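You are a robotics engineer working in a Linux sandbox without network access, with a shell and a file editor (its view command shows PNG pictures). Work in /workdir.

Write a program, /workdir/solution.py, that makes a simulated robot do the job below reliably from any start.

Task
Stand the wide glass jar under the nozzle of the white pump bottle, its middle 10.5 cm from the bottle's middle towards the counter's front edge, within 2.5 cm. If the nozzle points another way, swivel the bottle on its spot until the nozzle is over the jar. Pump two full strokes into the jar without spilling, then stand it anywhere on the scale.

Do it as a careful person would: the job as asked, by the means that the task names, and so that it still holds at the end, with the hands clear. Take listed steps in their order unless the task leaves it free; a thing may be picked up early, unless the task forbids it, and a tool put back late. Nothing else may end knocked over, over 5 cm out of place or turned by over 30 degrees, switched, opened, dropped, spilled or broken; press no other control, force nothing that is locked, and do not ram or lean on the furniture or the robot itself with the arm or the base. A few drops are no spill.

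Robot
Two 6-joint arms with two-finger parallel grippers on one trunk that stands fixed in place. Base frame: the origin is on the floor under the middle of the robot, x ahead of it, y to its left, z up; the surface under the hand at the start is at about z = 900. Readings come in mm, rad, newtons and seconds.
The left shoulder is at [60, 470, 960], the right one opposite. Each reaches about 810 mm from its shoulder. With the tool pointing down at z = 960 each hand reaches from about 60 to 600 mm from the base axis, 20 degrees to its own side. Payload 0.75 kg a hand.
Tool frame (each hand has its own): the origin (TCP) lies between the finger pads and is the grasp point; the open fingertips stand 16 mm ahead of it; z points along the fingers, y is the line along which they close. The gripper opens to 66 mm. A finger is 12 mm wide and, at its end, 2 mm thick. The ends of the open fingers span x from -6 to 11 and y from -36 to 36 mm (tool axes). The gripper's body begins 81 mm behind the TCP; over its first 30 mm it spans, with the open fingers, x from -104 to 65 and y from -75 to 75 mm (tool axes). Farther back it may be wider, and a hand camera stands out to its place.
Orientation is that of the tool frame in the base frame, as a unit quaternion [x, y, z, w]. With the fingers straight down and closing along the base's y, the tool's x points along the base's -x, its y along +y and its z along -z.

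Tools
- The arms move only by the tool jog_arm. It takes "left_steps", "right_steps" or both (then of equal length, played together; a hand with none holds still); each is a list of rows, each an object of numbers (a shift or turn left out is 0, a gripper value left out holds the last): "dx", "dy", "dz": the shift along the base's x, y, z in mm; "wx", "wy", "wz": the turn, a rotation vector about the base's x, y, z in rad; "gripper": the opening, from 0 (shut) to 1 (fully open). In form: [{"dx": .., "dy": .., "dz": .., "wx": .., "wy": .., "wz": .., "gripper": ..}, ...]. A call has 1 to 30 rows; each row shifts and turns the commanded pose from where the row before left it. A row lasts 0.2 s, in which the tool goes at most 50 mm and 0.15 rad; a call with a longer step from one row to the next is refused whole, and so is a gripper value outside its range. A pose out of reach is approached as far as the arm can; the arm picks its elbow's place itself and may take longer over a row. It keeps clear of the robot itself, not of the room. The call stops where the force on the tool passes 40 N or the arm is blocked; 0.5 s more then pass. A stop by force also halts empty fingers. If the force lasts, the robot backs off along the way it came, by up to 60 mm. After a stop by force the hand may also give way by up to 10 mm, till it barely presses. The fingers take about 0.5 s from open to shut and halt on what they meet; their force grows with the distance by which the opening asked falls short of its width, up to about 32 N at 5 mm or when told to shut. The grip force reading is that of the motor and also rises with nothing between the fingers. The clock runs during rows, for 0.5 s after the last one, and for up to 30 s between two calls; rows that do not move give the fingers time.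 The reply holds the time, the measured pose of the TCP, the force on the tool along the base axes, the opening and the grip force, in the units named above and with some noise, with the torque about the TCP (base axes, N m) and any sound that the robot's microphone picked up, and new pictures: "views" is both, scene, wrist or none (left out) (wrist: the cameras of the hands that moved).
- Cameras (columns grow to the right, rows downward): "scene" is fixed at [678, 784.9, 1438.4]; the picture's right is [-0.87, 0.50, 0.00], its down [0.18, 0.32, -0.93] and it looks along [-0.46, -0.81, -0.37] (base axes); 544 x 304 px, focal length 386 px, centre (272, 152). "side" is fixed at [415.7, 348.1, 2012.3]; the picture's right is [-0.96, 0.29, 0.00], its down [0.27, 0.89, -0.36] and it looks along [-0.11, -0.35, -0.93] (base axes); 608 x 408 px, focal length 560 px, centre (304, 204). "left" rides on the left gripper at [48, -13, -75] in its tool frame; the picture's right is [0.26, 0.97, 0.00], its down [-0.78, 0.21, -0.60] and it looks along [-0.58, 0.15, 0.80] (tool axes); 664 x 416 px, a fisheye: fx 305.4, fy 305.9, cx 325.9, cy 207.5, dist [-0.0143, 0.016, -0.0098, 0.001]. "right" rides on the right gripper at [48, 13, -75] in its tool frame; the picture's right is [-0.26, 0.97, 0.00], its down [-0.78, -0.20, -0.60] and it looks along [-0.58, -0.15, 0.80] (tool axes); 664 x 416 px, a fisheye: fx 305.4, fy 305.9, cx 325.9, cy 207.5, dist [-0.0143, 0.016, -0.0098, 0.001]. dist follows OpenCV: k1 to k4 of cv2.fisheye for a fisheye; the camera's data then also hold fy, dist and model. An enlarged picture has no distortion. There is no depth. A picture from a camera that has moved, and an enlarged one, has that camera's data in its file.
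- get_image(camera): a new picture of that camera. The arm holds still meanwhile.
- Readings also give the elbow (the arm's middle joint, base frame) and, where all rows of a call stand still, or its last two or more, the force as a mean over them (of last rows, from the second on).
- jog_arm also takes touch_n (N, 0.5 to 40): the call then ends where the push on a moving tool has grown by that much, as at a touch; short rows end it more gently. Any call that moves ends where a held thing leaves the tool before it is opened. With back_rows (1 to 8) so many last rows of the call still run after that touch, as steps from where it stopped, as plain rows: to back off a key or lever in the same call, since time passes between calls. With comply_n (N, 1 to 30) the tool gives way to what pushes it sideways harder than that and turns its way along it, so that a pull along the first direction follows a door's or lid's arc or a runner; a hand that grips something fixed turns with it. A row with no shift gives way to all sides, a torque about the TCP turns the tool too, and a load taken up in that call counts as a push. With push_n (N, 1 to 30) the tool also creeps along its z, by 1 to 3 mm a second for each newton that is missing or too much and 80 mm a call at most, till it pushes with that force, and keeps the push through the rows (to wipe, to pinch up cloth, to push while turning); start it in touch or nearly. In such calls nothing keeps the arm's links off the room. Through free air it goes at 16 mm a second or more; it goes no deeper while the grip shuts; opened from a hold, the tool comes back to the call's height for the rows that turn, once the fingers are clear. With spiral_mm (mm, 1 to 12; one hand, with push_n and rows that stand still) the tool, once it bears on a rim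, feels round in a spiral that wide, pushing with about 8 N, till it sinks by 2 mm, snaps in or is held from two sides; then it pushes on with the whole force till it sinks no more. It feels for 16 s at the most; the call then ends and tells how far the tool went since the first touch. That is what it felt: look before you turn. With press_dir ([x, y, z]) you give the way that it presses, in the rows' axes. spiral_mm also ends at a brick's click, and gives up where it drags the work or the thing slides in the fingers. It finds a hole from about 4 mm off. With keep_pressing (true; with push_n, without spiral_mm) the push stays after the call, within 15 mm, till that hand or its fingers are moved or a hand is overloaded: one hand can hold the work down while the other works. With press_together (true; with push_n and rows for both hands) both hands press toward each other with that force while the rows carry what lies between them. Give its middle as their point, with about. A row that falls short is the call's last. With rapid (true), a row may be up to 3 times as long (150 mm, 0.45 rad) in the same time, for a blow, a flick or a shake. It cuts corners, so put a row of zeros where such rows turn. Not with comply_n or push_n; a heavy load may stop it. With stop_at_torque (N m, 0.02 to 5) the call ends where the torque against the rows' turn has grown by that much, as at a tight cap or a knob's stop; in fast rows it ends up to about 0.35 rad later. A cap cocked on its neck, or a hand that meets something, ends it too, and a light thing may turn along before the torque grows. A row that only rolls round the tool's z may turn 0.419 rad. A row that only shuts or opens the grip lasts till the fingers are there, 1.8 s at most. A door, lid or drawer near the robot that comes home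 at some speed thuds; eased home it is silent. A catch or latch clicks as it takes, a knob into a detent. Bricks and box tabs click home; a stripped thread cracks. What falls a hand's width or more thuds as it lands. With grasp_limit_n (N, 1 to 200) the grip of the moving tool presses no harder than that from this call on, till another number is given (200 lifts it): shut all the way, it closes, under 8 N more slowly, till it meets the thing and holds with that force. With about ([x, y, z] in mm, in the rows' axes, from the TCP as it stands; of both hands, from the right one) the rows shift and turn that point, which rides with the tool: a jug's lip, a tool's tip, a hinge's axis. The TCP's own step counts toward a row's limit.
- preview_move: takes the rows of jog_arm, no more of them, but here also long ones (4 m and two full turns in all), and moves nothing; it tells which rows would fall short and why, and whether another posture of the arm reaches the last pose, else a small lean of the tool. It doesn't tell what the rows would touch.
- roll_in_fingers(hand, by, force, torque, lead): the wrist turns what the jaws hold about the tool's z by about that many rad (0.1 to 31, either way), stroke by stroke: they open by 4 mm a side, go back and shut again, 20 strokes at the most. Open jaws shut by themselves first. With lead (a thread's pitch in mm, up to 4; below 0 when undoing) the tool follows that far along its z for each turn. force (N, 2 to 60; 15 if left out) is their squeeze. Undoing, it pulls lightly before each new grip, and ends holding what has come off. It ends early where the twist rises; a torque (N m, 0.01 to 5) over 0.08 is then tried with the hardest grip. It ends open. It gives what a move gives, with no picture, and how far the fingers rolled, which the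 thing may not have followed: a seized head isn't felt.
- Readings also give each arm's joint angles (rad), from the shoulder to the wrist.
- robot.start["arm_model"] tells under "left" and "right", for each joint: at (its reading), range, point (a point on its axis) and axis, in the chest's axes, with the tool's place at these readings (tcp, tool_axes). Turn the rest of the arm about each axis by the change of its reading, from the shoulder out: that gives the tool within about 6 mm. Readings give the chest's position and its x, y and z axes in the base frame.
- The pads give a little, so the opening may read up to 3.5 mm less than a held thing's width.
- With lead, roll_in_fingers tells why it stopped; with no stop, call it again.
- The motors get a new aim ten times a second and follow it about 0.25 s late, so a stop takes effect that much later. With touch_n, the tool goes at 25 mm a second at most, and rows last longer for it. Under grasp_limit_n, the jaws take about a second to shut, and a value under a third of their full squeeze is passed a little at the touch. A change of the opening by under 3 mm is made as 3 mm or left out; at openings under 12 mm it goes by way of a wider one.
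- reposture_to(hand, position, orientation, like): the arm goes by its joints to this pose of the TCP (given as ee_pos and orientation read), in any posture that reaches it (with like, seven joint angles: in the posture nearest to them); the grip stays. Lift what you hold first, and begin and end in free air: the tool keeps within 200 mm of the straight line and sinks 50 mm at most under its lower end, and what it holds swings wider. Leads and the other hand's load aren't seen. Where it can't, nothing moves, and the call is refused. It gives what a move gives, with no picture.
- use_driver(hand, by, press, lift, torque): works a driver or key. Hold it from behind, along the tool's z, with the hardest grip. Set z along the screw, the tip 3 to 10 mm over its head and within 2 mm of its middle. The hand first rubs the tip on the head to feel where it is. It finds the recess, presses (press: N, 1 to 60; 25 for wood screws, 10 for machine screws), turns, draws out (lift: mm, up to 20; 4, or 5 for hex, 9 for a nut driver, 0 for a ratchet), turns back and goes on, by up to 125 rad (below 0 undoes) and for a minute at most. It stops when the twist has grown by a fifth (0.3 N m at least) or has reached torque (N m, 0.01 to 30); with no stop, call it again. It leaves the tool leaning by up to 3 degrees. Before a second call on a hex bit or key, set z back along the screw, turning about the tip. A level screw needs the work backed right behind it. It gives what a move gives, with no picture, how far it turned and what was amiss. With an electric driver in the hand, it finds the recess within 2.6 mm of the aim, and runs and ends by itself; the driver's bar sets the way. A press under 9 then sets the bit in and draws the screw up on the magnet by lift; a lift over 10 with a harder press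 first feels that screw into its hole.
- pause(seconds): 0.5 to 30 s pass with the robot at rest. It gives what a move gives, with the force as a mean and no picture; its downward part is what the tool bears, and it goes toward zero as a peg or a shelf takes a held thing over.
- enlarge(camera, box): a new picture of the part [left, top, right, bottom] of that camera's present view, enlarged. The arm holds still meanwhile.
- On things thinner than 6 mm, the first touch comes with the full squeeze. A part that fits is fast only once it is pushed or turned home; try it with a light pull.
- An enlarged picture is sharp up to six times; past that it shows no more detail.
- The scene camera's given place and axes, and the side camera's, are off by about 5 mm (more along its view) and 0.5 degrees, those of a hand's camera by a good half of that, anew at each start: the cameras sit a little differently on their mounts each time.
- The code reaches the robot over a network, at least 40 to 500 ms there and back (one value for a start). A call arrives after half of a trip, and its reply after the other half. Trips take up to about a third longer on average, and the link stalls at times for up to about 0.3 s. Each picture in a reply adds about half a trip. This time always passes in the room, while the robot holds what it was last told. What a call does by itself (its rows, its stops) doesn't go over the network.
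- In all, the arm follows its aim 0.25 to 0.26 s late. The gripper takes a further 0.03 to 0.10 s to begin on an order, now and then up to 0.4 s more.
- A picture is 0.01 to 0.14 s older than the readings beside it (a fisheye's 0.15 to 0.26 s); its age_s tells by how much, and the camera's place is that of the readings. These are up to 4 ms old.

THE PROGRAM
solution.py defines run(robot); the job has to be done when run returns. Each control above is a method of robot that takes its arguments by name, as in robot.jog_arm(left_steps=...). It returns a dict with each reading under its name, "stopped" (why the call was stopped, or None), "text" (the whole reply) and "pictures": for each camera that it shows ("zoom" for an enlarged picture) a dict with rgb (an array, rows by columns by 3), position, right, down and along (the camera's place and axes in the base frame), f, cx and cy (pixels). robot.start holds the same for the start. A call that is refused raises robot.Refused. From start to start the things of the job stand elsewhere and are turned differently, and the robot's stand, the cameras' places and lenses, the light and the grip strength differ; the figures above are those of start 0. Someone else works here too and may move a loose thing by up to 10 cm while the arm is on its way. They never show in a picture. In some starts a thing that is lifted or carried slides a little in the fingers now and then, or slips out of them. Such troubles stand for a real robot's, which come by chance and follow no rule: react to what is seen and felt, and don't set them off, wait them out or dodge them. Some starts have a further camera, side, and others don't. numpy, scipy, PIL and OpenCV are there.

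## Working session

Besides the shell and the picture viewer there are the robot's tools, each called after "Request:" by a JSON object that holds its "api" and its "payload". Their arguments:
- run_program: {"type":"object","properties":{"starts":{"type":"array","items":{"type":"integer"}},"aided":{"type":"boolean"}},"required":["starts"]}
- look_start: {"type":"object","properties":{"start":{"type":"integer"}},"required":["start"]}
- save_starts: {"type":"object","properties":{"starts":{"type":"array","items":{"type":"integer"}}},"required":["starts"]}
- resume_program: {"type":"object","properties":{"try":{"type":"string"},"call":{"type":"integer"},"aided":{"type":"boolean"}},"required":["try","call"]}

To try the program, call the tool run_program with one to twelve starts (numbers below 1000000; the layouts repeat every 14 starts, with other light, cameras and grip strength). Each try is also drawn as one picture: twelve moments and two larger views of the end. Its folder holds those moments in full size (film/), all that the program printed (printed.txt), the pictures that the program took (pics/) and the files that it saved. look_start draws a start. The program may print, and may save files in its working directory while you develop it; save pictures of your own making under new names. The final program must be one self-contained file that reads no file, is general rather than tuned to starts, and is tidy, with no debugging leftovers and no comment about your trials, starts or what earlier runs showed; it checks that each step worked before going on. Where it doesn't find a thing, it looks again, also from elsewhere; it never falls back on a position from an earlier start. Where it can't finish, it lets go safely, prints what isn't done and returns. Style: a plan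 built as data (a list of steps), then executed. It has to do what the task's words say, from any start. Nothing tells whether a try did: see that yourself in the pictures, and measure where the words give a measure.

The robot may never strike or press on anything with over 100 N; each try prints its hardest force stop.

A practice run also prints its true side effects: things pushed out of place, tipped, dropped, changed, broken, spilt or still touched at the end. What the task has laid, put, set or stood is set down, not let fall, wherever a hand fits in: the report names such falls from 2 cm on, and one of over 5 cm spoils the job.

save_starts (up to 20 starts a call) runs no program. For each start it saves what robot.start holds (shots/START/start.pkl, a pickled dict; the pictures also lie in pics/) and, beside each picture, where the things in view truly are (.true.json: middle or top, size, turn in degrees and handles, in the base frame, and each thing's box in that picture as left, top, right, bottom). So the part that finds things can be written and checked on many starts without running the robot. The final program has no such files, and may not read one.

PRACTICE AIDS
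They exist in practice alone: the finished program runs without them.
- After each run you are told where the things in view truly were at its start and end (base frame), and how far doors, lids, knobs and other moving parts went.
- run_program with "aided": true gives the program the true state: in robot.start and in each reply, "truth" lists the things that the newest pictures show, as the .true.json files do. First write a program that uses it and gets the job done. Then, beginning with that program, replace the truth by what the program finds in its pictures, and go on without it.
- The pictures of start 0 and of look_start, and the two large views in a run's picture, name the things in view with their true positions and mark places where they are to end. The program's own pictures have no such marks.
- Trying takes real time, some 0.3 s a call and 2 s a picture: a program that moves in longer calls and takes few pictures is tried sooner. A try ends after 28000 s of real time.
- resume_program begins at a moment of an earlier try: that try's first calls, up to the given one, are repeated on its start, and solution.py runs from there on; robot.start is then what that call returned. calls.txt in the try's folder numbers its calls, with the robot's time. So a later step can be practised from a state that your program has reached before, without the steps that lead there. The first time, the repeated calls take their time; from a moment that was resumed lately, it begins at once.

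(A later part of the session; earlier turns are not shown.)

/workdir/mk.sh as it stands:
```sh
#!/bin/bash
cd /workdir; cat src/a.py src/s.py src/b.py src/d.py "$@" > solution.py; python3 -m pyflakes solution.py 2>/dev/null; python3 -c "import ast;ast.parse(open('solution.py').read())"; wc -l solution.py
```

```bash
cd /workdir && sed -n 330,900p solution.py
```

```text
def best_yaw(model, yaws, curves):
    """The yaw at which the views' scores agree best."""
    best = np.argmax(ndimage.gaussian_filter1d(np.sum(np.clip(curves, 0, 1) ** 2, 0), 1.5, mode="wrap"))
    if np.take(curves, range(best - 2, best + 3), axis=1, mode="wrap").max() < model.enough:
        raise Trouble(f"the {model.name} is not to be seen")
    return yaws[best]


class Survey:
    """The feet of the jar, the bottle and the scale, the jar's tilt, and the ways that the nozzle and the counter's front face."""

    def __init__(self, views):
        scales = sight(SCALE, views, counter(16, np.arange(-90, 90, 15) * DEGREE))
        yaw = np.angle(sum(np.exp(2j * pose[5]) for pose in scales.values())) / 2
        self.scale_axes = turned(yaw * UP)
        self.scale = np.append(reconcile(views, [scales]), COUNTER_Z)
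        bottles = sight(BOTTLE, views, counter(10))
        jars = sight(JAR, views, np.concatenate([self.jar_poses(tilt * DEGREE) for tilt in (0, 14, 21)], 2))
        self.sightings = {JAR: jars, BOTTLE: bottles, SCALE: scales}
        places = reconcile(views, list(self.sightings.values()))
        self.jar, self.bottle, self.scale = (np.append(place, COUNTER_Z) for place in places)
        tilt = np.median(list(jars.values()), axis=0)[3:]
        leaning = np.linalg.norm(tilt) > 9 * DEGREE
        self.jar[2], self.tilt = self.support(self.jar, 0) + leaning * LEANING_RISE, leaning * tilt
        self.pan = self.scale + PAN_OFFSET * self.scale_axes[:, 0] + SCALE_HEIGHT * UP

        yaws = np.arange(0, 360, 3) * DEGREE
        self.nozzle = best_yaw(SPOUT, yaws, [SPOUT.score(view, lattice(0, 0, 0, yaws) + pose, 1).ravel() for view, pose in bottles.items()])
        yaws = np.arange(150, 210) * DEGREE
        edges = lattice(np.arange(130, 420, 6), 0, COUNTER_Z, yaws)
        self.front = best_yaw(EDGE, yaws, [EDGE.score(view, edges, 4).max(0).ravel() for view in views])

    def support(self, places, margin):
        """The height of what lies under the places, with the scale taken as larger by the margin."""
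        over_scale = np.all(abs((places - self.scale) @ self.scale_axes)[..., :2] < SCALE_HALF + margin, -1)
        return COUNTER_Z + SCALE_HEIGHT * over_scale

    def jar_poses(self, tilt):
        """The jar all over the counter and the scale; where it could have come down on the scale's edge, leaning by the tilt."""
        poses = counter(10)
        local = (poses[..., :3] - self.scale) @ self.scale_axes
        outward = (np.sign(local[..., :2]) * (abs(local[..., :2]) - SCALE_HALF).clip(0)) @ self.scale_axes.T[:2]
        leaning = (tilt > 0) & (abs(np.linalg.norm(outward, axis=-1) - 58) < 35)
        poses[..., 2] = self.support(poses[..., :3], 0) + leaning * LEANING_RISE
        poses[leaning, 3:] = tilt * np.cross(UP, unit(outward[leaning]))
        return poses

    def bottle_points(self):
        """Points on the bottle and its spout, for the hand to keep clear of."""
        rings = [(BOTTLE_RADIUS, z) for z in (100, 116)] + BOTTLE_PROFILE[1:]
        body = [r * level(a) + z * UP for (r, z), a in product(rings, np.arange(0, 360, 15) * DEGREE)]
        spout = [r * level(self.nozzle) + (SPOUT_HEIGHT + z) * UP for r, z in product(np.linspace(20, SPOUT_LENGTH + 4, 9), (4, -12))]
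        return self.bottle + np.array(body + spout)

    def confirm(self, model, views):
        """Makes sure that new pictures from the same cameras show the thing where it was."""
        poses = {view.camera: pose for view, pose in self.sightings[model].items()}
        if not any(model.score(view, poses[view.camera], 2) >= model.enough for view in views if view.camera in poses):
            raise Trouble(f"the {model.name} is not where it was")


# ---------------------------------------------------------------- the arms

FULLY_OPEN, WRIST_TO_TOOL, EASY_STRETCH, WRIST_ROLL = 66.0, 200.0, 575.0, 3
JOINT_PLAY, SHOULDER_PLAY_PER_MM = np.array([0.25, 0.6, 1.35, 0.45, 0.55, 0.45]) * DEGREE, 0.0042 * DEGREE
HAND_BOXES = np.array([
    [(-16, -32, -20), (16, 32, 16)], [(-27, -46, -72), (30, 46, -20)], [(-20, -75, -97), (30, 75, -72)],
    [(30, -38, -100), (65, 38, -65)], [(-113, -26, -137), (-45, 26, -96)], [(-45, -45, -200), (45, 45, -97)],
])
FINGER_EDGE = np.array([[16.4, 15, -20], [8.4, 0.3, 16.5], [-1.9, 0.1, 16.5], [-15.4, 4, -20]])
FINGER_PARTS = [
    [(8.5, 0, 16.5), (-2, 0, 16.5), (-16, 4, -20), (22, 4, -20), (17, 15, -20), (-12, 15, -20)],
    [(-16, 4, -20), (22, 4, -20), (22, 20, -25), (-16, 20, -25), (-27, 6, -46), (30, 6, -46), (30, 26, -46), (-27, 26, -46)],
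    [(-27, 6, -46), (30, 6, -46), (30, 26, -46), (-27, 26, -46), (-20, 7, -70), (20, 7, -70), (20, 27, -70), (-20, 27, -70)],
]


def finger(points, side, width):
    return (np.array(points, float) + [0, width / 2, 0]) * [1, side, 1]


def mount_error(view, place, axes, width):
    """How far the fingers appear from where the hand camera's data put them, in tool axes."""
    share = (np.arange(8)[:, None, None] + 0.5) / 8
    corners = [finger(FINGER_EDGE, side, width) for side in (-1, 1)]
    points = np.vstack([(c[:-1] + share * np.diff(c, axis=0)).reshape(-1, 3) for c in corners])
    along = np.vstack([np.tile(np.diff(c, axis=0), (8, 1)) * side for c, side in zip(corners, (-1, 1))])
    outward = unit(np.cross(along, (view.eye - place) @ axes - points))

    def merit(shifts, slack):
        inside, outside = (view.sample(place + (points + shifts[:, None] + side * slack * outward) @ axes.T, 1.7 * slack)
                           for side in (-1, 1))
        return np.tanh((np.exp(outside) - np.exp(inside))[..., LIGHT] / 0.6).mean(1)

    return refine(merit, np.zeros(3), [3, 3, 3], [3, 2, 1.5, 1, 1, 0.7, 0.5, 0.5], 250)


def tool_axes(heading, pitch):
    """The tool's axes when it points along heading, tipped down by pitch, and closes level."""
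    return Rotation.from_euler("ZY", [heading, np.pi / 2 + pitch]).as_matrix()


def clearance(place, axes, obstacles):
    """The least distance from the hand to the obstacles' points."""
    local = ((obstacles - place) @ axes)[:, None]
    return np.linalg.norm(local - np.clip(local, HAND_BOXES[:, 0], HAND_BOXES[:, 1]), axis=-1).min()


def twist(start, end):
    """The shift and turn from one (place, axes) of the tool to another."""
    return np.r_[end[0] - start[0], Rotation.from_matrix(end[1] @ start[1].T).as_rotvec()]


def moved(start, by):
    return start[0] + by[:3], turned(by[3:]) @ start[1]


def row_count(by, pace):
    return int(max(np.linalg.norm(by[:3]), 330 * np.linalg.norm(by[3:])) / pace) + 1


class Arm:
    """One arm with soft joints that stick: each follows its command only once that leads by enough.

    aim is the commanded pose, counted so that a joint leads by 0 while it turns forward and by minus
    its play while it turns back.
    """

    def __init__(self, robot, name, side):
        self.robot, self.name, self.side = robot, name, side
        self.model = {key: np.array(value) for key, value in robot.start["arm_model"][name].items()}
        self.joints = np.flatnonzero(self.model["axis"].any(axis=1))
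        self.shoulder = self.model["point"][1] + robot.start["chest position"]
        self.read(robot.start)
        self.aim = self.pose
        self.mount = mount_error(View(name, robot.start["pictures"][name]), *self.pose, self.width)

    def read(self, reply):
        self.place = np.array(reply[f"{self.name}_ee_pos"], float)
        self.axes = Rotation.from_quat(reply[f"{self.name}_orientation"]).as_matrix()
        self.pose = self.place, self.axes
        self.angles = np.array(reply[f"{self.name}_joint angles"], float)[self.joints]
        self.force = np.array(reply[f"{self.name}_contact_force"], float)
        self.width = reply[f"{self.name}_width"]

    def linkage(self, angles):
        """The Jacobian at these joint angles, and each joint's play, which at the shoulder grows with the reach."""
        points, axes = np.vstack([self.model["point"][self.joints], self.model["tcp"]]), self.model["axis"][self.joints]
        for i, change in enumerate(angles - self.model["at"][self.joints]):
            turn = turned(change * axes[i])
            points[i:], axes[i:] = points[i] + (points[i:] - points[i]) @ turn.T, axes[i:] @ turn.T
        play = JOINT_PLAY + SHOULDER_PLAY_PER_MM * apart(points[4], points[1]) * (np.arange(6) == 1)
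        return np.hstack([np.cross(axes, points[-1] - points[:-1]), axes]).T, play

    def jog(self, rows):
        for first in range(0, len(rows), 30):
            reply = self.robot.jog_arm(**{f"{self.name}_steps": rows[first:first + 30]})
            self.read(reply)
            if reply["stopped"]:
                self.aim = self.pose
                raise Trouble(f"the {self.name} arm {reply['stopped']}")
            if "out of reach" in reply["text"] and "gripper" not in rows[0]:
                self.reposture(*self.pose, reply[f"{self.name}_joint angles"])
                raise Trouble(f"the {self.name} arm can't reach that pose")

    def reposture(self, place, axes, like):
        self.read(self.robot.reposture_to(hand=self.name, position=place.tolist(),
                                          orientation=Rotation.from_matrix(axes).as_quat().tolist(), like=list(like)))
        self.aim = place, axes

    def command(self, aims, pace):
        """Takes the commanded pose through the aims, by no more than pace mm a row."""
        rows = []
        for aim in aims:
            by, self.aim = twist(self.aim, aim), aim
            count = row_count(by, pace)
            rows += [dict(zip(("dx", "dy", "dz", "wx", "wy", "wz"), (by / count).tolist()))] * count
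        self.jog(rows)

    def press(self, by, pace):
        self.command([moved(self.aim, by)], pace)

    def relax(self):
        """Brings the command to where no joint pushes either way."""
        jacobian, play = self.linkage(self.angles)
        self.command([moved(self.pose, jacobian @ (-play / 2))], 10)

    def move(self, place, axes, pace):
        """Moves straight to the pose, taking up each joint's play before it has to turn."""
        start, first, way = self.pose, self.angles, twist(self.pose, (place, axes))
        count = row_count(way, pace)
        jacobian, play = self.linkage(first)
        angles, lead, aims = first, np.linalg.solve(jacobian, twist(start, self.aim)), []
        for done in range(count + 1):
            jacobian, play = self.linkage(angles)
            rates = np.linalg.solve(jacobian, way)
            sense = np.sign(rates) * (abs(rates) > 0.15 * DEGREE)
            middle = np.where(sense, 0.75 * sense, 0) - 0.5
            free = np.where(sense, 0.25, 0.5)
            lead = np.clip(lead, (middle - free) * play, (middle + free) * play)
            aims.append(moved(moved(start, way * done / count), jacobian @ lead))
            angles = angles + rates / count
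        self.command(aims, max(pace + 5, 15))
        jacobian, play = self.linkage(self.angles)
        turning = sense * (self.angles - first) > 0.3 * DEGREE
        lead = np.linalg.solve(jacobian, twist(self.pose, self.aim))
        if abs(lead).max() < 8 * DEGREE:
            self.aim = moved(self.aim, jacobian @ (turning * (-play * (sense < 0) - lead)))

    def go(self, place, axes, pace, within):
        """Moves to the pose and makes up for the miss."""
        for _ in range(3):
            self.move(place, axes, pace)
            pace = min(pace, 8)
            if np.linalg.norm(place - self.place) < within:
                break

    def grip(self, width):
        self.jog([{"gripper": width / FULLY_OPEN}] + [{"dz": 0}] * 3)

    def view(self):
        picture = dict(self.robot.get_image(camera=self.name)["pictures"][self.name])
        picture["position"] = picture["position"] - self.axes @ self.mount
        fingers = [finger(part, side, self.width) for part, side in product(FINGER_PARTS, (-1, 1))]
        return View(self.name, picture, [self.place + part @ self.axes.T for part in fingers])

    def stretch(self, place, axes):
        """How far the wrist is from the shoulder at this pose of the tool."""
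        return np.linalg.norm(place - WRIST_TO_TOOL * axes[:, 2] - self.shoulder)

    def look_out(self, focus):
        """Draws the open hand back and up, to where its camera overlooks the focus."""
        heading = bearing(focus - self.shoulder)
        reach = np.clip(apart(focus, self.shoulder) - 280, 200, 370)
        place, axes = self.shoulder + reach * level(heading) + 300 * UP, tool_axes(heading, 66 * DEGREE)
        if abs(self.angles[WRIST_ROLL]) > np.pi / 2:
            self.press(np.r_[place - self.place, 0, 0, 0], 20)
            self.reposture(place, axes, self.model["at"].tolist())
        if np.linalg.norm(place - self.place) > 40:
            self.go(place, axes, 35, 40)
        if self.width < FULLY_OPEN - 5:
            self.grip(FULLY_OPEN)


def look_closely(arm, model, expected, wide, doubt, lean_doubt):
    """The thing's pose in the hand's own camera, which shares the errors of the arm's readings."""
    steps = np.linspace(-wide, wide, 13)
    candidates = lattice(steps, steps, np.arange(-16, 17, 4)) + expected
    for _ in range(3):
        pose = fit(model, arm.view(), candidates, expected, [doubt, doubt, min(doubt, 12), lean_doubt, lean_doubt, 0])
        if pose is not None and np.linalg.norm((pose - expected)[:3]) < wide + 6:
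            return pose
    raise Trouble(f"the {model.name} is not where it was")


# ---------------------------------------------------------------- carrying the jar

PINCH_OPENING, PINCH_CANT, HELD_WIDTH, EMPTY_WIDTH = 40.0, 13 * DEGREE, (3.0, 10.0), 1.5
LIFT, HANG_AHEAD, BERTH = 19.0, 5.0, 145.0


class Pinch:
    """The jar is wider than the jaws, so it is held by its rim: on the given side, with one finger inside."""

    def __init__(self, arm, side, pitch):
        self.arm, self.side, self.pitch = arm, side, pitch

    def pose(self, foot, lean=np.eye(3), up=0, back=0):
        shoulder = self.arm.shoulder
        heading = bearing(foot - shoulder) + self.side * np.arcsin(RIM_RADIUS / apart(foot, shoulder))
        ahead = level(heading)
        place = foot + JAR_HEIGHT * UP + lean @ (self.side * RIM_RADIUS * np.cross(UP, ahead) + 4 * UP - 5 * ahead)
        return place + up * UP - back * ahead, lean @ turned(self.side * PINCH_CANT * ahead) @ tool_axes(heading, self.pitch)

    def awkwardness(self, feet, obstacles):
        """Grows as the hand nears the obstacles, the arm straightens, or the hand leaves the side that faces the robot."""
        poses = [self.pose(foot, up=up, back=back) for foot in feet for up, back in ((0, 0), (40, 0), (50, 70))]
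        tight = max(13 - min(clearance(*pose, obstacles) for pose in poses), 0)
        stretch = max(self.arm.stretch(*self.pose(foot, up=LIFT)) for foot in feet)
        outer = self.side == self.arm.side
        return 8 * tight + stretch + 4 * max(stretch - EASY_STRETCH, 0) + 20 * outer - 4 * self.pitch / DEGREE

    def take(self, foot, tilt):
        """Closes in on the jar by the hand's camera and grips it; gives its foot and lean as the arm's readings have them."""
        arm = self.arm
        arm.go(*self.pose(foot, up=60, back=min(125, apart(foot, arm.shoulder) - 290)), 30, 10)
        arm.grip(PINCH_OPENING)
        jar = look_closely(arm, JAR, np.append(foot, tilt), 30, 50, 5 * DEGREE)
        for up, back, pace, within in ((35, 10, 15, 6), (0, 0, 6, 2.5)):
            arm.go(*self.pose(jar[:3], turned(jar[3:]), up, back), pace, within)
            jar = look_closely(arm, JAR_NEARBY, jar, 20, 10, 1.2 * DEGREE)
        arm.grip(0)
        if not HELD_WIDTH[0] < arm.width < HELD_WIDTH[1]:
            raise Trouble("the fingers missed the jar's rim")
        return jar[:3], turned(jar[3:])

    def set_down(self, height):
        """Lowers the hand to just over the height at which the jar should stand, and on until it sinks no more."""
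        arm = self.arm
        arm.move(arm.place - max(arm.place[2] - height - 5, 4) * UP, arm.axes, 4)
        for _ in range(10):
            before = arm.place[2]
            arm.press(np.r_[-4 * UP, 0, 0, 0], 3)
            if before - arm.place[2] < 1.3:
                break
        arm.relax()

    def let_go(self):
        arm = self.arm
        arm.grip(PINCH_OPENING)
        arm.go(arm.place + 40 * UP, arm.axes, 8, 16)
        arm.move(arm.place + 30 * UP - 80 * unit(arm.axes[:, 2] * FLAT), arm.axes, 20)


def way_round(bottle, start, goal):
    """Places between start and goal that give the bottle a wide berth."""
    shares = np.linspace(0, 1, int(apart(start, goal) / 55) + 2)[1:-1]
    angles = bearing(start - bottle) + shares * wrap(bearing(goal - bottle) - bearing(start - bottle))
    radii = np.interp(shares, [0, 1], [apart(start, bottle), apart(goal, bottle)]).clip(BERTH)
    return [bottle + r * level(a) for r, a in zip(radii, angles)]


def carry(job, goal):
    """Stands the jar at the goal. It halts only where the jar could stand, and sets it down there if the hold gets poor."""
    scene = job.scene
    pinches = [Pinch(*choice) for choice in product(job.arms, (-1, 1), (45 * DEGREE, 40 * DEGREE))]
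    pinch = min(pinches, key=lambda pinch: pinch.awkwardness((scene.jar, goal), scene.bottle_points()))
    arm, way = pinch.arm, way_round(scene.bottle, scene.jar, goal)
    height = scene.support(np.array([scene.jar, *way, goal]), JAR_RADIUS + 20).max() + LIFT
    halts = [place for place in way if scene.support(place, JAR_RADIUS + 15) == scene.support(place, -JAR_RADIUS)]
    try:
        foot, lean = pinch.take(scene.jar, scene.tilt)
        bias, lean, over = foot - scene.jar, lean @ turned(-scene.tilt), scene.jar
        try:
            for place in [scene.jar, *halts, goal]:
                if arm.width < HELD_WIDTH[0]:
                    raise Trouble("the jar slides in the fingers")
                if place is goal:
                    scene.confirm(BOTTLE, job.views(but=arm))
                arm.go(*pinch.pose(place * FLAT + height * UP + bias, lean, back=HANG_AHEAD), 12, 3 if place is goal else 7)
                over = place
        finally:
            if arm.width > EMPTY_WIDTH:
                pinch.set_down(pinch.pose(over * FLAT + scene.support(over, 0) * UP + bias, lean)[0][2])
    finally:
        pinch.let_go()
    job.focus = (goal + scene.bottle) / 2


# ---------------------------------------------------------------- working the pump

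FINGERTIP = np.array([8.5, 0.0, 16.5])
PRESS_OPENING, PRESS_STAGE, PRESS_NOD, FIRM_PRESS = 8.0, 10.0, 0.08 * DEGREE, 36.0
COLLAR_WIDTH, WIDEST_SWEEP, SWEEP_END, SAFE_SHIFT = (26.0, 36.0), 50 * DEGREE, 31 * DEGREE, 15.0


def pitch_at_pump(arm, bottle):
    """Steep enough to keep the wrist bent, flat enough to reach."""
    return np.interp(apart(bottle, arm.shoulder), [560, 650, 700], [32, 24, 18]) * DEGREE


def near_pump(arm, bottle, axes, offset, stations):
    """Nears the pump by the hand's camera, stopping (up, back) of the place that lies offset from its spout's root; gives that place."""
    ahead, head = unit(axes[:, 2] * FLAT), np.append(bottle, np.zeros(3))
    searches = [(30, 12, 3 * DEGREE)] + [(15, 5, 1.5 * DEGREE)] * len(stations)
    place = bottle + SPOUT_HEIGHT * UP + offset
    for (up, back), search in zip(stations, searches):
        arm.go(place + up * UP - back * ahead, axes, 10 + back / 10, 6)
        head = look_closely(arm, PUMP, head, *search)
        place = head[:3] + SPOUT_HEIGHT * UP + turned(head[3:]) @ offset
    return place


def press_down(arm, touch):
    """Presses the head from the height of touch until it stops; gives how deep it went.

    The soft arm has to be sent far beyond the head. The command nods and leans outward as the arm
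    bends, so that the fingers keep their slant and don't drag the bottle.
    """
    ahead, sent, depths = unit(arm.axes[:, 2] * FLAT), [0], [touch - arm.place[2]]
    try:
        while sent[-1] < 200 and depths[-1] < STROKE + 12:
            stage = PRESS_STAGE if np.linalg.norm(arm.force) < FIRM_PRESS - 8 else PRESS_STAGE / 2
            outward = np.clip(0.09 + arm.force @ ahead / 65, 0, 0.27)
            arm.press(stage * np.r_[outward * ahead - UP, PRESS_NOD * np.cross(UP, ahead)], 5)
            sent.append(sent[-1] + stage)
            depths.append(touch - arm.place[2])
            stalled = depths[-1] > STROKE - 6 and depths[-1] - np.interp(sent[-1] - 15, sent, depths) < 1.2
            if stalled or (depths[-1] > STROKE + 1 and np.linalg.norm(arm.force) > FIRM_PRESS):
                break
    except Trouble as trouble:
        print(f"The stroke ended early: {trouble}.")
    return max(depths)


def pump(job):
    scene = job.scene
    arm = min(job.arms, key=lambda arm: apart(arm.shoulder, scene.bottle))
    heading = bearing(scene.bottle - arm.shoulder)
    ahead, axes = level(heading), tool_axes(heading, pitch_at_pump(arm, scene.bottle))
    on_head = (HEAD_HEIGHT - SPOUT_HEIGHT) * UP + 5 * ahead - axes @ FINGERTIP
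    arm.grip(PRESS_OPENING)
    try:
        touch = near_pump(arm, scene.bottle, axes, on_head, [(5, 140), (22, 60), (18, 0)])
        while job.strokes < STROKES:
            arm.go(touch + 15 * UP, axes, 6, 2.5)
            views = job.views(but=arm)
            scene.confirm(JAR, views)
            scene.confirm(BOTTLE, views)
            raised = arm.aim
            depth = press_down(arm, touch[2])
            full = abs(depth - STROKE) < 7
            job.strokes += full
            arm.command([raised], 8)
            if not full:
                raise Trouble(f"the hand sank by {depth:.0f} mm, which is not a full stroke")
            arm.go(touch + 15 * UP, axes, 6, 6)
            job.robot.pause(seconds=1.5)
    finally:
        arm.move(arm.place + 25 * UP, arm.axes, 10)
        arm.move(arm.place + 20 * UP - 110 * ahead, arm.axes, 20)


def turn_bottle(job, angle, shift):
    """Takes the bottle by its collar, and turns and shifts it in one sweep of the hand."""
    scene, sense = job.scene, np.sign(angle)
    arm = next(arm for arm in job.arms if arm.side != sense)
    heading = bearing(scene.bottle - arm.shoulder) + sense * SWEEP_END - angle
    axes = tool_axes(heading, pitch_at_pump(arm, scene.bottle) + 3 * DEGREE)
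    shift = unit(shift) * min(np.linalg.norm(shift), SAFE_SHIFT)
    try:
        collar = near_pump(arm, scene.bottle, axes, (COLLAR_HEIGHT - SPOUT_HEIGHT) * UP, [(35, 140), (8, 60)])
        arm.go(collar, axes, 6, 2.5)
        arm.grip(0)
        if not COLLAR_WIDTH[0] < arm.width < COLLAR_WIDTH[1]:
            raise Trouble("the fingers missed the bottle's collar")
        start = arm.pose
        for share in np.linspace(0, 1, int(abs(angle) / (10 * DEGREE)) + 2)[1:]:
            arm.move(*moved(start, share * np.r_[shift, angle * UP]), 10)
        arm.relax()
    finally:
        (place, axes), ahead = arm.pose, unit(arm.axes[:, 2] * FLAT)
        arm.grip(FULLY_OPEN)
        arm.go(place, axes, 6, 4)
        arm.move(place - 50 * ahead + 25 * UP, axes, 10)
        arm.move(place - 150 * ahead + 70 * UP, axes, 20)


def swivel(job):
    """Turns the nozzle toward the jar sweep by sweep; each also brings the bottle back onto its spot."""
    spot = job.scene.bottle
    for _ in range(4):
        angle = wrap(bearing(job.scene.jar - spot) - job.scene.nozzle)
        sweeps = np.ceil(abs(angle) / WIDEST_SWEEP)
        turn_bottle(job, angle / sweeps, spot - job.scene.bottle)
        if sweeps == 1 or not job.survey() or apart(job.scene.bottle, spot) > 40:
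            break


# ---------------------------------------------------------------- the job

JAR_FROM_BOTTLE, STROKES = 103.0, 2
MIDDLE = np.array([430.0, 0.0, COUNTER_Z])
OTHER_FOCI = [MIDDLE + shift for shift in ([0, 0, 0], [-60, -200, 0], [-60, 200, 0], [130, 0, 0])]


class Job:
    def __init__(self, robot):
        self.robot, self.arms = robot, [Arm(robot, "left", 1), Arm(robot, "right", -1)]
        self.fixed_cameras = [name for name in ("scene", "side") if name in robot.start["pictures"]]
        self.focus, self.scene, self.strokes = MIDDLE, None, 0

    def views(self, but=None):
        fixed = [View(name, self.robot.get_image(camera=name)["pictures"][name]) for name in self.fixed_cameras]
        return fixed + [arm.view() for arm in self.arms if arm is not but]

    def survey(self):
        """Takes the hands clear and finds everything afresh, from other places too if need be."""
        for focus in [self.focus] + OTHER_FOCI:
            try:
                for arm in self.arms:
                    arm.look_out(focus)
                self.scene = Survey(self.views())
                return True
            except Trouble as trouble:
                print(f"Looking again: {trouble}.")
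        return False

    def filling_place(self):
        return self.scene.bottle + JAR_FROM_BOTTLE * level(self.scene.front)

    def is_pumped(self):
        return self.strokes >= STROKES

    def jar_is_placed(self):
        return self.is_pumped() or apart(self.scene.jar, self.filling_place()) < 13

    def nozzle_is_over_jar(self):
        return self.is_pumped() or apart(self.scene.jar, self.scene.bottle + SPOUT_LENGTH * level(self.scene.nozzle)) < 25

    def jar_is_on_scale(self):
        return apart(self.scene.jar, self.scene.pan) < 30 and self.is_pumped()


Step = namedtuple("Step", "name do is_done tries")
PLAN = [
    Step("stand the jar in front of the bottle", lambda job: carry(job, job.filling_place()), Job.jar_is_placed, 9),
    Step("swivel the nozzle over the jar", swivel, Job.nozzle_is_over_jar, 8),
    Step("pump two full strokes", pump, Job.is_pumped, 5),
    Step("stand the jar on the scale", lambda job: carry(job, job.scene.pan), Job.jar_is_on_scale, 9),
]


def run(robot):
    """Looks, does the first step of the plan that isn't done, and looks again."""
    job, tried, undone = Job(robot), [], PLAN
    while job.survey():
        undone = [step for step in PLAN if not step.is_done(job)]
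        if not undone or tried.count(undone[0]) == undone[0].tries:
            break
        tried.append(undone[0])
        print(f"Next: {undone[0].name}.")
        try:
            undone[0].do(job)
        except (Trouble, robot.Refused) as trouble:
            print(f"That did not work: {trouble}.")
    print(f"Not done: {'; '.join(step.name for step in undone)}." if undone else "The job is done.")
```

```bash
cd /workdir && (python3 -m pyflakes solution.py 2>&1 | head); cat dev/harness.py; cat dev/sh.sh; ls runs | tail -5; awk 'length > 140' solution.py | wc -l
```

```text
python3.13: No module named pyflakes
# ======== dev harness ========
import pickle as _pickle
np.set_printoptions(suppress=True,precision=1,linewidth=200)
class Spy:
    def __init__(s,robot):
        s._r=robot; s.start=robot.start; s.Refused=robot.Refused; s.log=[('start',{},robot.start)]; s.tag=''; s.T={}
        s._truth(robot.start)
    def _truth(s,r):
        for t in r.get('truth') or []: s.T[t['name']]=t
    def __getattr__(s,n):
        f=getattr(s._r,n)
        def call(**k):
            r=f(**k); s.log.append((s.tag+':'+n,k,r)); s._truth(r); return r
        return call
    def save(s): _pickle.dump(s.log,open('log.pkl','wb'))
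    def jar(s): return np.array(s.T['rinsing jar']['centre'])-[0,0,57]
    def tilt(s): return s.T['rinsing jar'].get('tilt')
    def bottle(s): return np.array([*s.T['pouring medium pump']['handles'][0][:2],900])
    def nozzle(s): P=s.T['pouring medium pump']; return np.degrees(bearing(np.array(P['centre'])-P['handles'][0]))%360
    def pan(s): return np.array(s.T['kitchen scale pan']['top'])
R=None; OUT=[]; _print=print
def note(*a): OUT.append(' '.join(str(x) for x in a))
def print(*a): note(*a)
def _wrap(owner,name,after=None,tag=None):
    f=owner[name] if isinstance(owner,dict) else getattr(owner,name)
    def g(*a,**k):
        old=R.tag; n=len(R.log)
        if tag: R.tag=tag
        try: r=f(*a,**k)
        finally: R.tag=old
        if after and R.T: after(r,n,*a,**k)
        return r
    if isinstance(owner,dict): owner[name]=g
    else: setattr(owner,name,g)
def _survey(r,n,job):
    if not r: return
    S=job.scene; note(f'  survey#{len(R.log)} jar',R.jar(),'tilt',R.tilt(),'bottle',R.bottle()[:2],'J-B true',(R.jar()-R.bottle())[:2],'seen',(S.jar-S.bottle)[:2],'J-pan true',(R.jar()-R.pan())[:2],'seen',(S.jar-S.pan)[:2],'nozzle %.0f/%.0f front %.0f'%(np.degrees(S.nozzle),R.nozzle(),np.degrees(S.front)),[len(f) for f in S.sightings.values()],np.degrees(S.tilt[:2]) if S.tilt.any() else '')
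def _fit(p,n,model,view,c,e,d):
    if R.tag not in('survey',):
        t=R.jar() if model.name=="jar" else R.bottle()
        note(f'    fit#{len(R.log)}',model.name,'None' if p is None else f'{model.score(view,p,1):.2f} err {p[:3]-t} lean {np.degrees(p[3:5])} moved {(p-e)[:3]}')
def _stroke(r,n,arm,touch):
    rows=[]
    for t,k,x in R.log[n:]:
        P=[q for q in x.get('truth') or [] if q['name']=='pouring medium pump']; F=np.array(x[arm.name+'_contact_force'])
        rows.append(f"{touch-x[arm.name+'_ee_pos'][2]:.1f}/{P[0]['now'] if P else '?'}/{np.linalg.norm(F):.0f}")
    note('    stroke %.1f:'%r,arm.name,' '.join(rows),'q5 %.0f'%np.degrees(arm.angles[4]),'F',arm.force,'bottle',R.bottle()[:2])
_confirm=Survey.confirm
def _conf(s,model,views):
    poses={v.camera:p for v,p in s.sightings[model].items()}
    note('    confirm',model.name,{v.camera:round(float(model.score(v,poses[v.camera],2)),2) for v in views if v.camera in poses}); _confirm(s,model,views)
Survey.confirm=_conf
_wrap(Job,'survey',_survey,'survey'); _wrap(globals(),'fit',_fit); _wrap(globals(),'press_down',_stroke,'stroke'); _wrap(globals(),'turn_bottle',None,'turn')
_wrap(Pinch,'take',lambda r,n,p,f,t:note('    took',p.arm.name,p.side,round(p.pitch/DEGREE),'w',p.arm.width,R.jar(),R.tilt(),'hand-jar',p.arm.place-R.jar()),'take')
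def _down(r,n,p,h):
    hs=[]
    for t,k,x in R.log[:n][::-1]:
        if t.startswith('take'): break
        hs+=[f"{q['foot_top_z'][0]-900:.0f}/{q['tilt']}" for q in x.get('truth') or [] if q['name']=='rinsing jar']
    note('    down',' '.join(hs[::-1]),'z',np.array([x[p.arm.name+'_ee_pos'][2]-h for t,k,x in R.log[n:]]),R.jar(),R.tilt(),'w',p.arm.width)
_wrap(Pinch,'set_down',_down,'down'); _wrap(Pinch,'let_go',None,'letgo')
_run=run
def run(robot):
    global R
    R=Spy(robot)
    try: (globals().get('_main') or _run)(R)
    finally:
        R.save(); open('notes.txt','w').write('\n'.join(OUT)+'\n'); _print(OUT[-1])
#!/bin/bash
# short notes
for d in "$@"; do echo == $d; grep -v "Next\|fit#.* jar 0\|fit#.*pump head 0" $d/notes.txt | sed -e 's/J-pan true.*nozzle/nozzle/' -e 's/ *\([][]\) */\1/g' -e 's/  */ /g' | cut -c1-${W:-300}; done
022_start39
022_start41
023_start37
023_start39
023_start46
0
```

```bash
cd /workdir && cp solution.py dev/final_candidate.py && ./mk.sh dev/harness.py && wc -l solution.py
```

```text
926 solution.py
926 solution.py
```

Request:
{"api": "run_program", "payload": {"starts": [56,57,58,59,60,61,62], "aided": true}}

```text
start 56: the simulator could not run this start; take another

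start 57: the program ran to its end; ended at 207 s after 124 calls; force stops 0; side effects: none; picture: runs/024_start57/film.png
truly, at the start (base frame, mm): rinsing jar middle [310.0, -151.0, 957.0], turned -90.0 degrees; supply counter top [490.0, 0.0, 900.0], turned -90.0 degrees; pouring medium pump middle [502.0, 25.0, 1114.0], slid to -0.0 (shut 0.0, open 20.0); kitchen scale pan top [368.0, 219.0, 918.0], turned -90.0 degrees; lid middle [418.0, 470.0, 1041.0], turned -98.0 degrees; lid middle [409.0, 375.0, 1041.0], turned -67.0 degrees; lid middle [440.0, 595.0, 1041.0], turned -94.0 degrees; large paint bottle middle [418.0, 470.0, 974.0], turned -98.0 degrees; large paint bottle middle [409.0, 375.0, 974.0], turned -67.0 degrees; large paint bottle middle [440.0, 595.0, 974.0], turned -94.0 degrees; kitchen scale middle [350.0, 219.0, 909.0], turned -90.0 degrees; painting rag middle [531.0, -561.0, 901.0], its own corners [[360.0, -419.0, 902.0], [389.0, -721.0, 902.0], [692.0, -697.0, 901.0], [663.0, -396.0, 901.0]], 100% lying open; art brush middle [635.0, -319.0, 1026.0], turned -72.0 degrees; kitchen scale tare button middle [264.0, 164.0, 919.0], slid to -0.0 (shut 0.0, open 2.0); art brush middle [645.0, -312.0, 1026.0], turned -40.0 degrees; art brush middle [643.0, -285.0, 1024.0], turned 5.0 degrees
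truly, at the end (base frame, mm): rinsing jar middle [359.0, 218.0, 975.0], turned -92.0 degrees; supply counter top [490.0, 0.0, 900.0], turned -90.0 degrees; pouring medium pump middle [502.0, 25.0, 1115.0], slid to -0.0 (shut 0.0, open 20.0); kitchen scale pan top [368.0, 219.0, 918.0], turned -90.0 degrees; lid middle [409.0, 375.0, 1041.0], turned -67.0 degrees; lid middle [418.0, 470.0, 1041.0], turned -98.0 degrees; large paint bottle middle [409.0, 375.0, 974.0], turned -67.0 degrees; kitchen scale tare button middle [264.0, 164.0, 919.0], slid to -0.0 (shut 0.0, open 2.0); kitchen scale middle [350.0, 219.0, 909.0], turned -90.0 degrees; large paint bottle middle [418.0, 470.0, 974.0], turned -98.0 degrees; lid middle [440.0, 595.0, 1041.0], turned -94.0 degrees; pouring medium bottle middle [519.0, 25.0, 991.0], turned -90.0 degrees
truly, parts that move: pouring medium pump slides from 0 (shut) to 20 (open) mm: -0 at the start, -0 to 20 on the way, -0 at the end; kitchen scale tare button slides from 0 (shut) to 2 (open) mm: -0 at the start, -0 to -0 on the way, -0 at the end
The job is done.

start 58: the program ran to its end; ended at 248 s after 145 calls; force stops 0; side effects: none; picture: runs/024_start58/film.png
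truly, at the start (base frame, mm): rinsing jar middle [331.0, -161.0, 957.0], turned -83.0 degrees; supply counter top [490.0, 0.0, 900.0], turned -90.0 degrees; pouring medium pump middle [511.0, 24.0, 1114.0], slid to -0.0 (shut 0.0, open 20.0); kitchen scale pan top [352.0, 200.0, 918.0], turned -90.0 degrees; lid middle [402.0, 451.0, 1041.0], turned -98.0 degrees; lid middle [392.0, 356.0, 1041.0], turned -67.0 degrees; lid middle [423.0, 576.0, 1041.0], turned -94.0 degrees; large paint bottle middle [402.0, 451.0, 974.0], turned -98.0 degrees; large paint bottle middle [392.0, 356.0, 974.0], turned -67.0 degrees; large paint bottle middle [423.0, 576.0, 974.0], turned -94.0 degrees; painting rag middle [531.0, -561.0, 901.0], its own corners [[360.0, -419.0, 902.0], [389.0, -721.0, 902.0], [692.0, -697.0, 901.0], [663.0, -396.0, 901.0]], 100% lying open; kitchen scale middle [334.0, 200.0, 909.0], turned -90.0 degrees; art brush middle [635.0, -319.0, 1026.0], turned -72.0 degrees; art brush middle [645.0, -312.0, 1026.0], turned -40.0 degrees; kitchen scale tare button middle [248.0, 145.0, 919.0], slid to -0.0 (shut 0.0, open 2.0); art brush middle [643.0, -285.0, 1024.0], turned 5.0 degrees
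truly, at the end (base frame, mm): rinsing jar middle [350.0, 202.0, 975.0], turned -66.0 degrees; supply counter top [490.0, 0.0, 900.0], turned -90.0 degrees; pouring medium pump middle [511.0, 24.0, 1115.0], slid to -0.0 (shut 0.0, open 20.0); kitchen scale pan top [352.0, 200.0, 918.0], turned -90.0 degrees; lid middle [392.0, 356.0, 1041.0], turned -67.0 degrees; lid middle [402.0, 451.0, 1041.0], turned -98.0 degrees; large paint bottle middle [392.0, 356.0, 974.0], turned -67.0 degrees; large paint bottle middle [402.0, 451.0, 974.0], turned -98.0 degrees; kitchen scale tare button middle [248.0, 145.0, 919.0], slid to -0.0 (shut 0.0, open 2.0); kitchen scale middle [334.0, 200.0, 909.0], turned -90.0 degrees; lid middle [423.0, 576.0, 1041.0], turned -94.0 degrees; pouring medium bottle middle [528.0, 24.0, 991.0], turned -90.0 degrees; large paint bottle middle [423.0, 576.0, 974.0], turned -94.0 degrees
truly, parts that move: pouring medium pump slides from 0 (shut) to 20 (open) mm: -0 at the start, -0 to 20 on the way, -0 at the end; kitchen scale tare button slides from 0 (shut) to 2 (open) mm: -0 at the start, -0 to -0 on the way, -0 at the end
The job is done.

start 59: the program ran to its end; ended at 179 s after 117 calls; force stops 0; side effects: none; picture: runs/024_start59/film.png
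truly, at the start (base frame, mm): rinsing jar middle [326.0, -150.0, 957.0], turned -83.0 degrees; supply counter top [490.0, 0.0, 900.0], turned -90.0 degrees; pouring medium pump middle [520.0, 13.0, 1114.0], slid to -0.0 (shut 0.0, open 20.0); kitchen scale pan top [368.0, 200.0, 918.0], turned -90.0 degrees; lid middle [418.0, 451.0, 1041.0], turned -98.0 degrees; lid middle [409.0, 356.0, 1041.0], turned -67.0 degrees; lid middle [440.0, 576.0, 1041.0], turned -93.0 degrees; large paint bottle middle [418.0, 451.0, 974.0], turned -98.0 degrees; large paint bottle middle [409.0, 356.0, 974.0], turned -67.0 degrees; large paint bottle middle [440.0, 576.0, 974.0], turned -93.0 degrees; painting rag middle [531.0, -561.0, 901.0], its own corners [[360.0, -419.0, 902.0], [389.0, -721.0, 902.0], [692.0, -697.0, 901.0], [663.0, -396.0, 901.0]], 100% lying open; kitchen scale middle [350.0, 200.0, 909.0], turned -90.0 degrees; art brush middle [635.0, -319.0, 1026.0], turned -72.0 degrees; art brush middle [645.0, -312.0, 1026.0], turned -40.0 degrees; kitchen scale tare button middle [264.0, 145.0, 919.0], slid to -0.0 (shut 0.0, open 2.0); art brush middle [643.0, -285.0, 1024.0], turned 5.0 degrees
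truly, at the end (base frame, mm): rinsing jar middle [365.0, 203.0, 975.0], turned -71.0 degrees; supply counter top [490.0, 0.0, 900.0], turned -90.0 degrees; pouring medium pump middle [519.0, 13.0, 1115.0], slid to -0.0 (shut 0.0, open 20.0); kitchen scale pan top [368.0, 200.0, 918.0], turned -90.0 degrees; lid middle [409.0, 356.0, 1041.0], turned -67.0 degrees; lid middle [418.0, 451.0, 1041.0], turned -98.0 degrees; large paint bottle middle [409.0, 356.0, 974.0], turned -67.0 degrees; large paint bottle middle [418.0, 451.0, 974.0], turned -98.0 degrees; kitchen scale tare button middle [264.0, 145.0, 919.0], slid to -0.0 (shut 0.0, open 2.0); kitchen scale middle [350.0, 200.0, 909.0], turned -90.0 degrees; lid middle [440.0, 576.0, 1041.0], turned -93.0 degrees; pouring medium bottle middle [537.0, 13.0, 991.0], turned -90.0 degrees
truly, parts that move: pouring medium pump slides from 0 (shut) to 20 (open) mm: -0 at the start, -0 to 20 on the way, -0 at the end; kitchen scale tare button slides from 0 (shut) to 2 (open) mm: -0 at the start, -0 to -0 on the way, -0 at the end
The job is done.

start 60: the program ran to its end; ended at 244 s after 139 calls; force stops 0; side effects: none; picture: runs/024_start60/film.png
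truly, at the start (base frame, mm): rinsing jar middle [325.0, -120.0, 957.0], turned -90.0 degrees; supply counter top [490.0, 50.0, 900.0], turned -90.0 degrees; pouring medium pump middle [535.0, 35.0, 1114.0], slid to -0.0 (shut 0.0, open 20.0); kitchen scale pan top [383.0, 250.0, 918.0], turned -90.0 degrees; lid middle [433.0, 501.0, 1041.0], turned -98.0 degrees; lid middle [424.0, 406.0, 1041.0], turned -67.0 degrees; large paint bottle middle [433.0, 501.0, 974.0], turned -98.0 degrees; large paint bottle middle [424.0, 406.0, 974.0], turned -67.0 degrees; lid middle [455.0, 626.0, 1041.0], turned -94.0 degrees; large paint bottle middle [455.0, 626.0, 974.0], turned -94.0 degrees; kitchen scale middle [365.0, 250.0, 909.0], turned -90.0 degrees; painting rag middle [531.0, -511.0, 901.0], its own corners [[360.0, -369.0, 902.0], [389.0, -671.0, 902.0], [692.0, -647.0, 901.0], [663.0, -346.0, 901.0]], 100% lying open; kitchen scale tare button middle [279.0, 195.0, 919.0], slid to -0.0 (shut 0.0, open 2.0); art brush middle [635.0, -269.0, 1026.0], turned -72.0 degrees; art brush middle [645.0, -262.0, 1026.0], turned -40.0 degrees; art brush middle [650.0, -245.0, 1026.0], turned 8.0 degrees
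truly, at the end (base frame, mm): rinsing jar middle [374.0, 256.0, 975.0], turned -72.0 degrees; supply counter top [490.0, 50.0, 900.0], turned -90.0 degrees; pouring medium pump middle [535.0, 35.0, 1115.0], slid to -0.0 (shut 0.0, open 20.0); kitchen scale pan top [383.0, 250.0, 918.0], turned -90.0 degrees; lid middle [424.0, 406.0, 1041.0], turned -67.0 degrees; lid middle [433.0, 501.0, 1041.0], turned -98.0 degrees; large paint bottle middle [424.0, 406.0, 974.0], turned -67.0 degrees; kitchen scale tare button middle [279.0, 195.0, 919.0], slid to -0.0 (shut 0.0, open 2.0); kitchen scale middle [365.0, 250.0, 909.0], turned -90.0 degrees; large paint bottle middle [433.0, 501.0, 974.0], turned -98.0 degrees; lid middle [455.0, 626.0, 1041.0], turned -94.0 degrees; art brush middle [635.0, -269.0, 1026.0], turned -72.0 degrees; art brush middle [643.0, -235.0, 1024.0], turned 5.0 degrees; pouring medium bottle middle [552.0, 35.0, 991.0], turned -90.0 degrees
truly, parts that move: pouring medium pump slides from 0 (shut) to 20 (open) mm: -0 at the start, -0 to 20 on the way, -0 at the end; kitchen scale tare button slides from 0 (shut) to 2 (open) mm: -0 at the start, -0 to -0 on the way, -0 at the end
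The job is done.

start 61: the program ran to its end; ended at 203 s after 120 calls; force stops 0; side effects: none; picture: runs/024_start61/film.png
truly, at the start (base frame, mm): rinsing jar middle [293.0, -170.0, 957.0], turned -90.0 degrees; supply counter top [490.0, 0.0, 900.0], turned -90.0 degrees; pouring medium pump middle [505.0, 19.0, 1114.0], slid to -0.0 (shut 0.0, open 20.0); kitchen scale pan top [351.0, 200.0, 918.0], turned -90.0 degrees; lid middle [401.0, 451.0, 1041.0], turned -98.0 degrees; lid middle [392.0, 356.0, 1041.0], turned -67.0 degrees; lid middle [423.0, 576.0, 1041.0], turned -94.0 degrees; large paint bottle middle [401.0, 451.0, 974.0], turned -98.0 degrees; large paint bottle middle [392.0, 356.0, 974.0], turned -67.0 degrees; large paint bottle middle [423.0, 576.0, 974.0], turned -94.0 degrees; painting rag middle [531.0, -561.0, 901.0], its own corners [[360.0, -419.0, 902.0], [389.0, -721.0, 902.0], [692.0, -697.0, 901.0], [663.0, -396.0, 901.0]], 100% lying open; kitchen scale middle [333.0, 200.0, 909.0], turned -90.0 degrees; art brush middle [635.0, -319.0, 1026.0], turned -72.0 degrees; art brush middle [645.0, -312.0, 1026.0], turned -40.0 degrees; kitchen scale tare button middle [247.0, 145.0, 919.0], slid to -0.0 (shut 0.0, open 2.0); art brush middle [643.0, -285.0, 1024.0], turned 5.0 degrees
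truly, at the end (base frame, mm): rinsing jar middle [358.0, 198.0, 975.0], turned -89.0 degrees; supply counter top [490.0, 0.0, 900.0], turned -90.0 degrees; pouring medium pump middle [504.0, 19.0, 1115.0], slid to -0.0 (shut 0.0, open 20.0); kitchen scale pan top [351.0, 200.0, 918.0], turned -90.0 degrees; lid middle [392.0, 356.0, 1041.0], turned -67.0 degrees; lid middle [401.0, 451.0, 1041.0], turned -98.0 degrees; large paint bottle middle [392.0, 356.0, 974.0], turned -67.0 degrees; large paint bottle middle [401.0, 451.0, 974.0], turned -98.0 degrees; kitchen scale tare button middle [247.0, 145.0, 919.0], slid to -0.0 (shut 0.0, open 2.0); kitchen scale middle [333.0, 200.0, 909.0], turned -90.0 degrees; lid middle [423.0, 576.0, 1041.0], turned -94.0 degrees; pouring medium bottle middle [522.0, 19.0, 991.0], turned -90.0 degrees
truly, parts that move: pouring medium pump slides from 0 (shut) to 20 (open) mm: -0 at the start, -0 to 20 on the way, -0 at the end; kitchen scale tare button slides from 0 (shut) to 2 (open) mm: -0 at the start, -0 to -0 on the way, -0 at the end
The job is done.

start 62: the program ran to its end; ended at 284 s after 139 calls; force stops 0; side effects: none; picture: runs/024_start62/film.png
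truly, at the start (base frame, mm): rinsing jar middle [295.0, -118.0, 957.0], turned -176.0 degrees; supply counter top [490.0, 50.0, 900.0], turned -90.0 degrees; pouring medium pump middle [511.0, 63.0, 1114.0], slid to -0.0 (shut 0.0, open 20.0); kitchen scale pan top [357.0, 250.0, 918.0], turned -90.0 degrees; lid middle [407.0, 501.0, 1041.0], turned -98.0 degrees; lid middle [397.0, 406.0, 1041.0], turned -67.0 degrees; large paint bottle middle [407.0, 501.0, 974.0], turned -98.0 degrees; large paint bottle middle [397.0, 406.0, 974.0], turned -67.0 degrees; lid middle [428.0, 626.0, 1041.0], turned -94.0 degrees; large paint bottle middle [428.0, 626.0, 974.0], turned -94.0 degrees; kitchen scale middle [339.0, 250.0, 909.0], turned -90.0 degrees; painting rag middle [531.0, -511.0, 901.0], its own corners [[360.0, -369.0, 902.0], [389.0, -671.0, 902.0], [692.0, -647.0, 901.0], [663.0, -346.0, 901.0]], 100% lying open; kitchen scale tare button middle [253.0, 195.0, 919.0], slid to -0.0 (shut 0.0, open 2.0); art brush middle [635.0, -269.0, 1026.0], turned -72.0 degrees; art brush middle [645.0, -262.0, 1026.0], turned -40.0 degrees; art brush middle [650.0, -245.0, 1026.0], turned 8.0 degrees
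truly, at the end (base frame, mm): rinsing jar middle [348.0, 251.0, 975.0], turned -168.0 degrees; supply counter top [490.0, 50.0, 900.0], turned -90.0 degrees; pouring medium pump middle [510.0, 64.0, 1115.0], slid to -0.0 (shut 0.0, open 20.0); kitchen scale pan top [357.0, 250.0, 918.0], turned -90.0 degrees; lid middle [397.0, 406.0, 1041.0], turned -67.0 degrees; lid middle [407.0, 501.0, 1041.0], turned -98.0 degrees; large paint bottle middle [397.0, 406.0, 974.0], turned -67.0 degrees; kitchen scale tare button middle [253.0, 195.0, 919.0], slid to -0.0 (shut 0.0, open 2.0); kitchen scale middle [339.0, 250.0, 909.0], turned -90.0 degrees; large paint bottle middle [407.0, 501.0, 974.0], turned -98.0 degrees; lid middle [428.0, 626.0, 1041.0], turned -94.0 degrees; pouring medium bottle middle [527.0, 64.0, 991.0], turned -90.0 degrees
truly, parts that move: pouring medium pump slides from 0 (shut) to 20 (open) mm: -0 at the start, -0 to 20 on the way, -0 at the end; kitchen scale tare button slides from 0 (shut) to 2 (open) mm: -0 at the start, -0 to -0 on the way, -0 at the end; top supply chest drawer slides from 0 (shut) to 475 (open) mm: 0 at the start, 0 to 0 on the way, 0 at the end
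The job is done.
```

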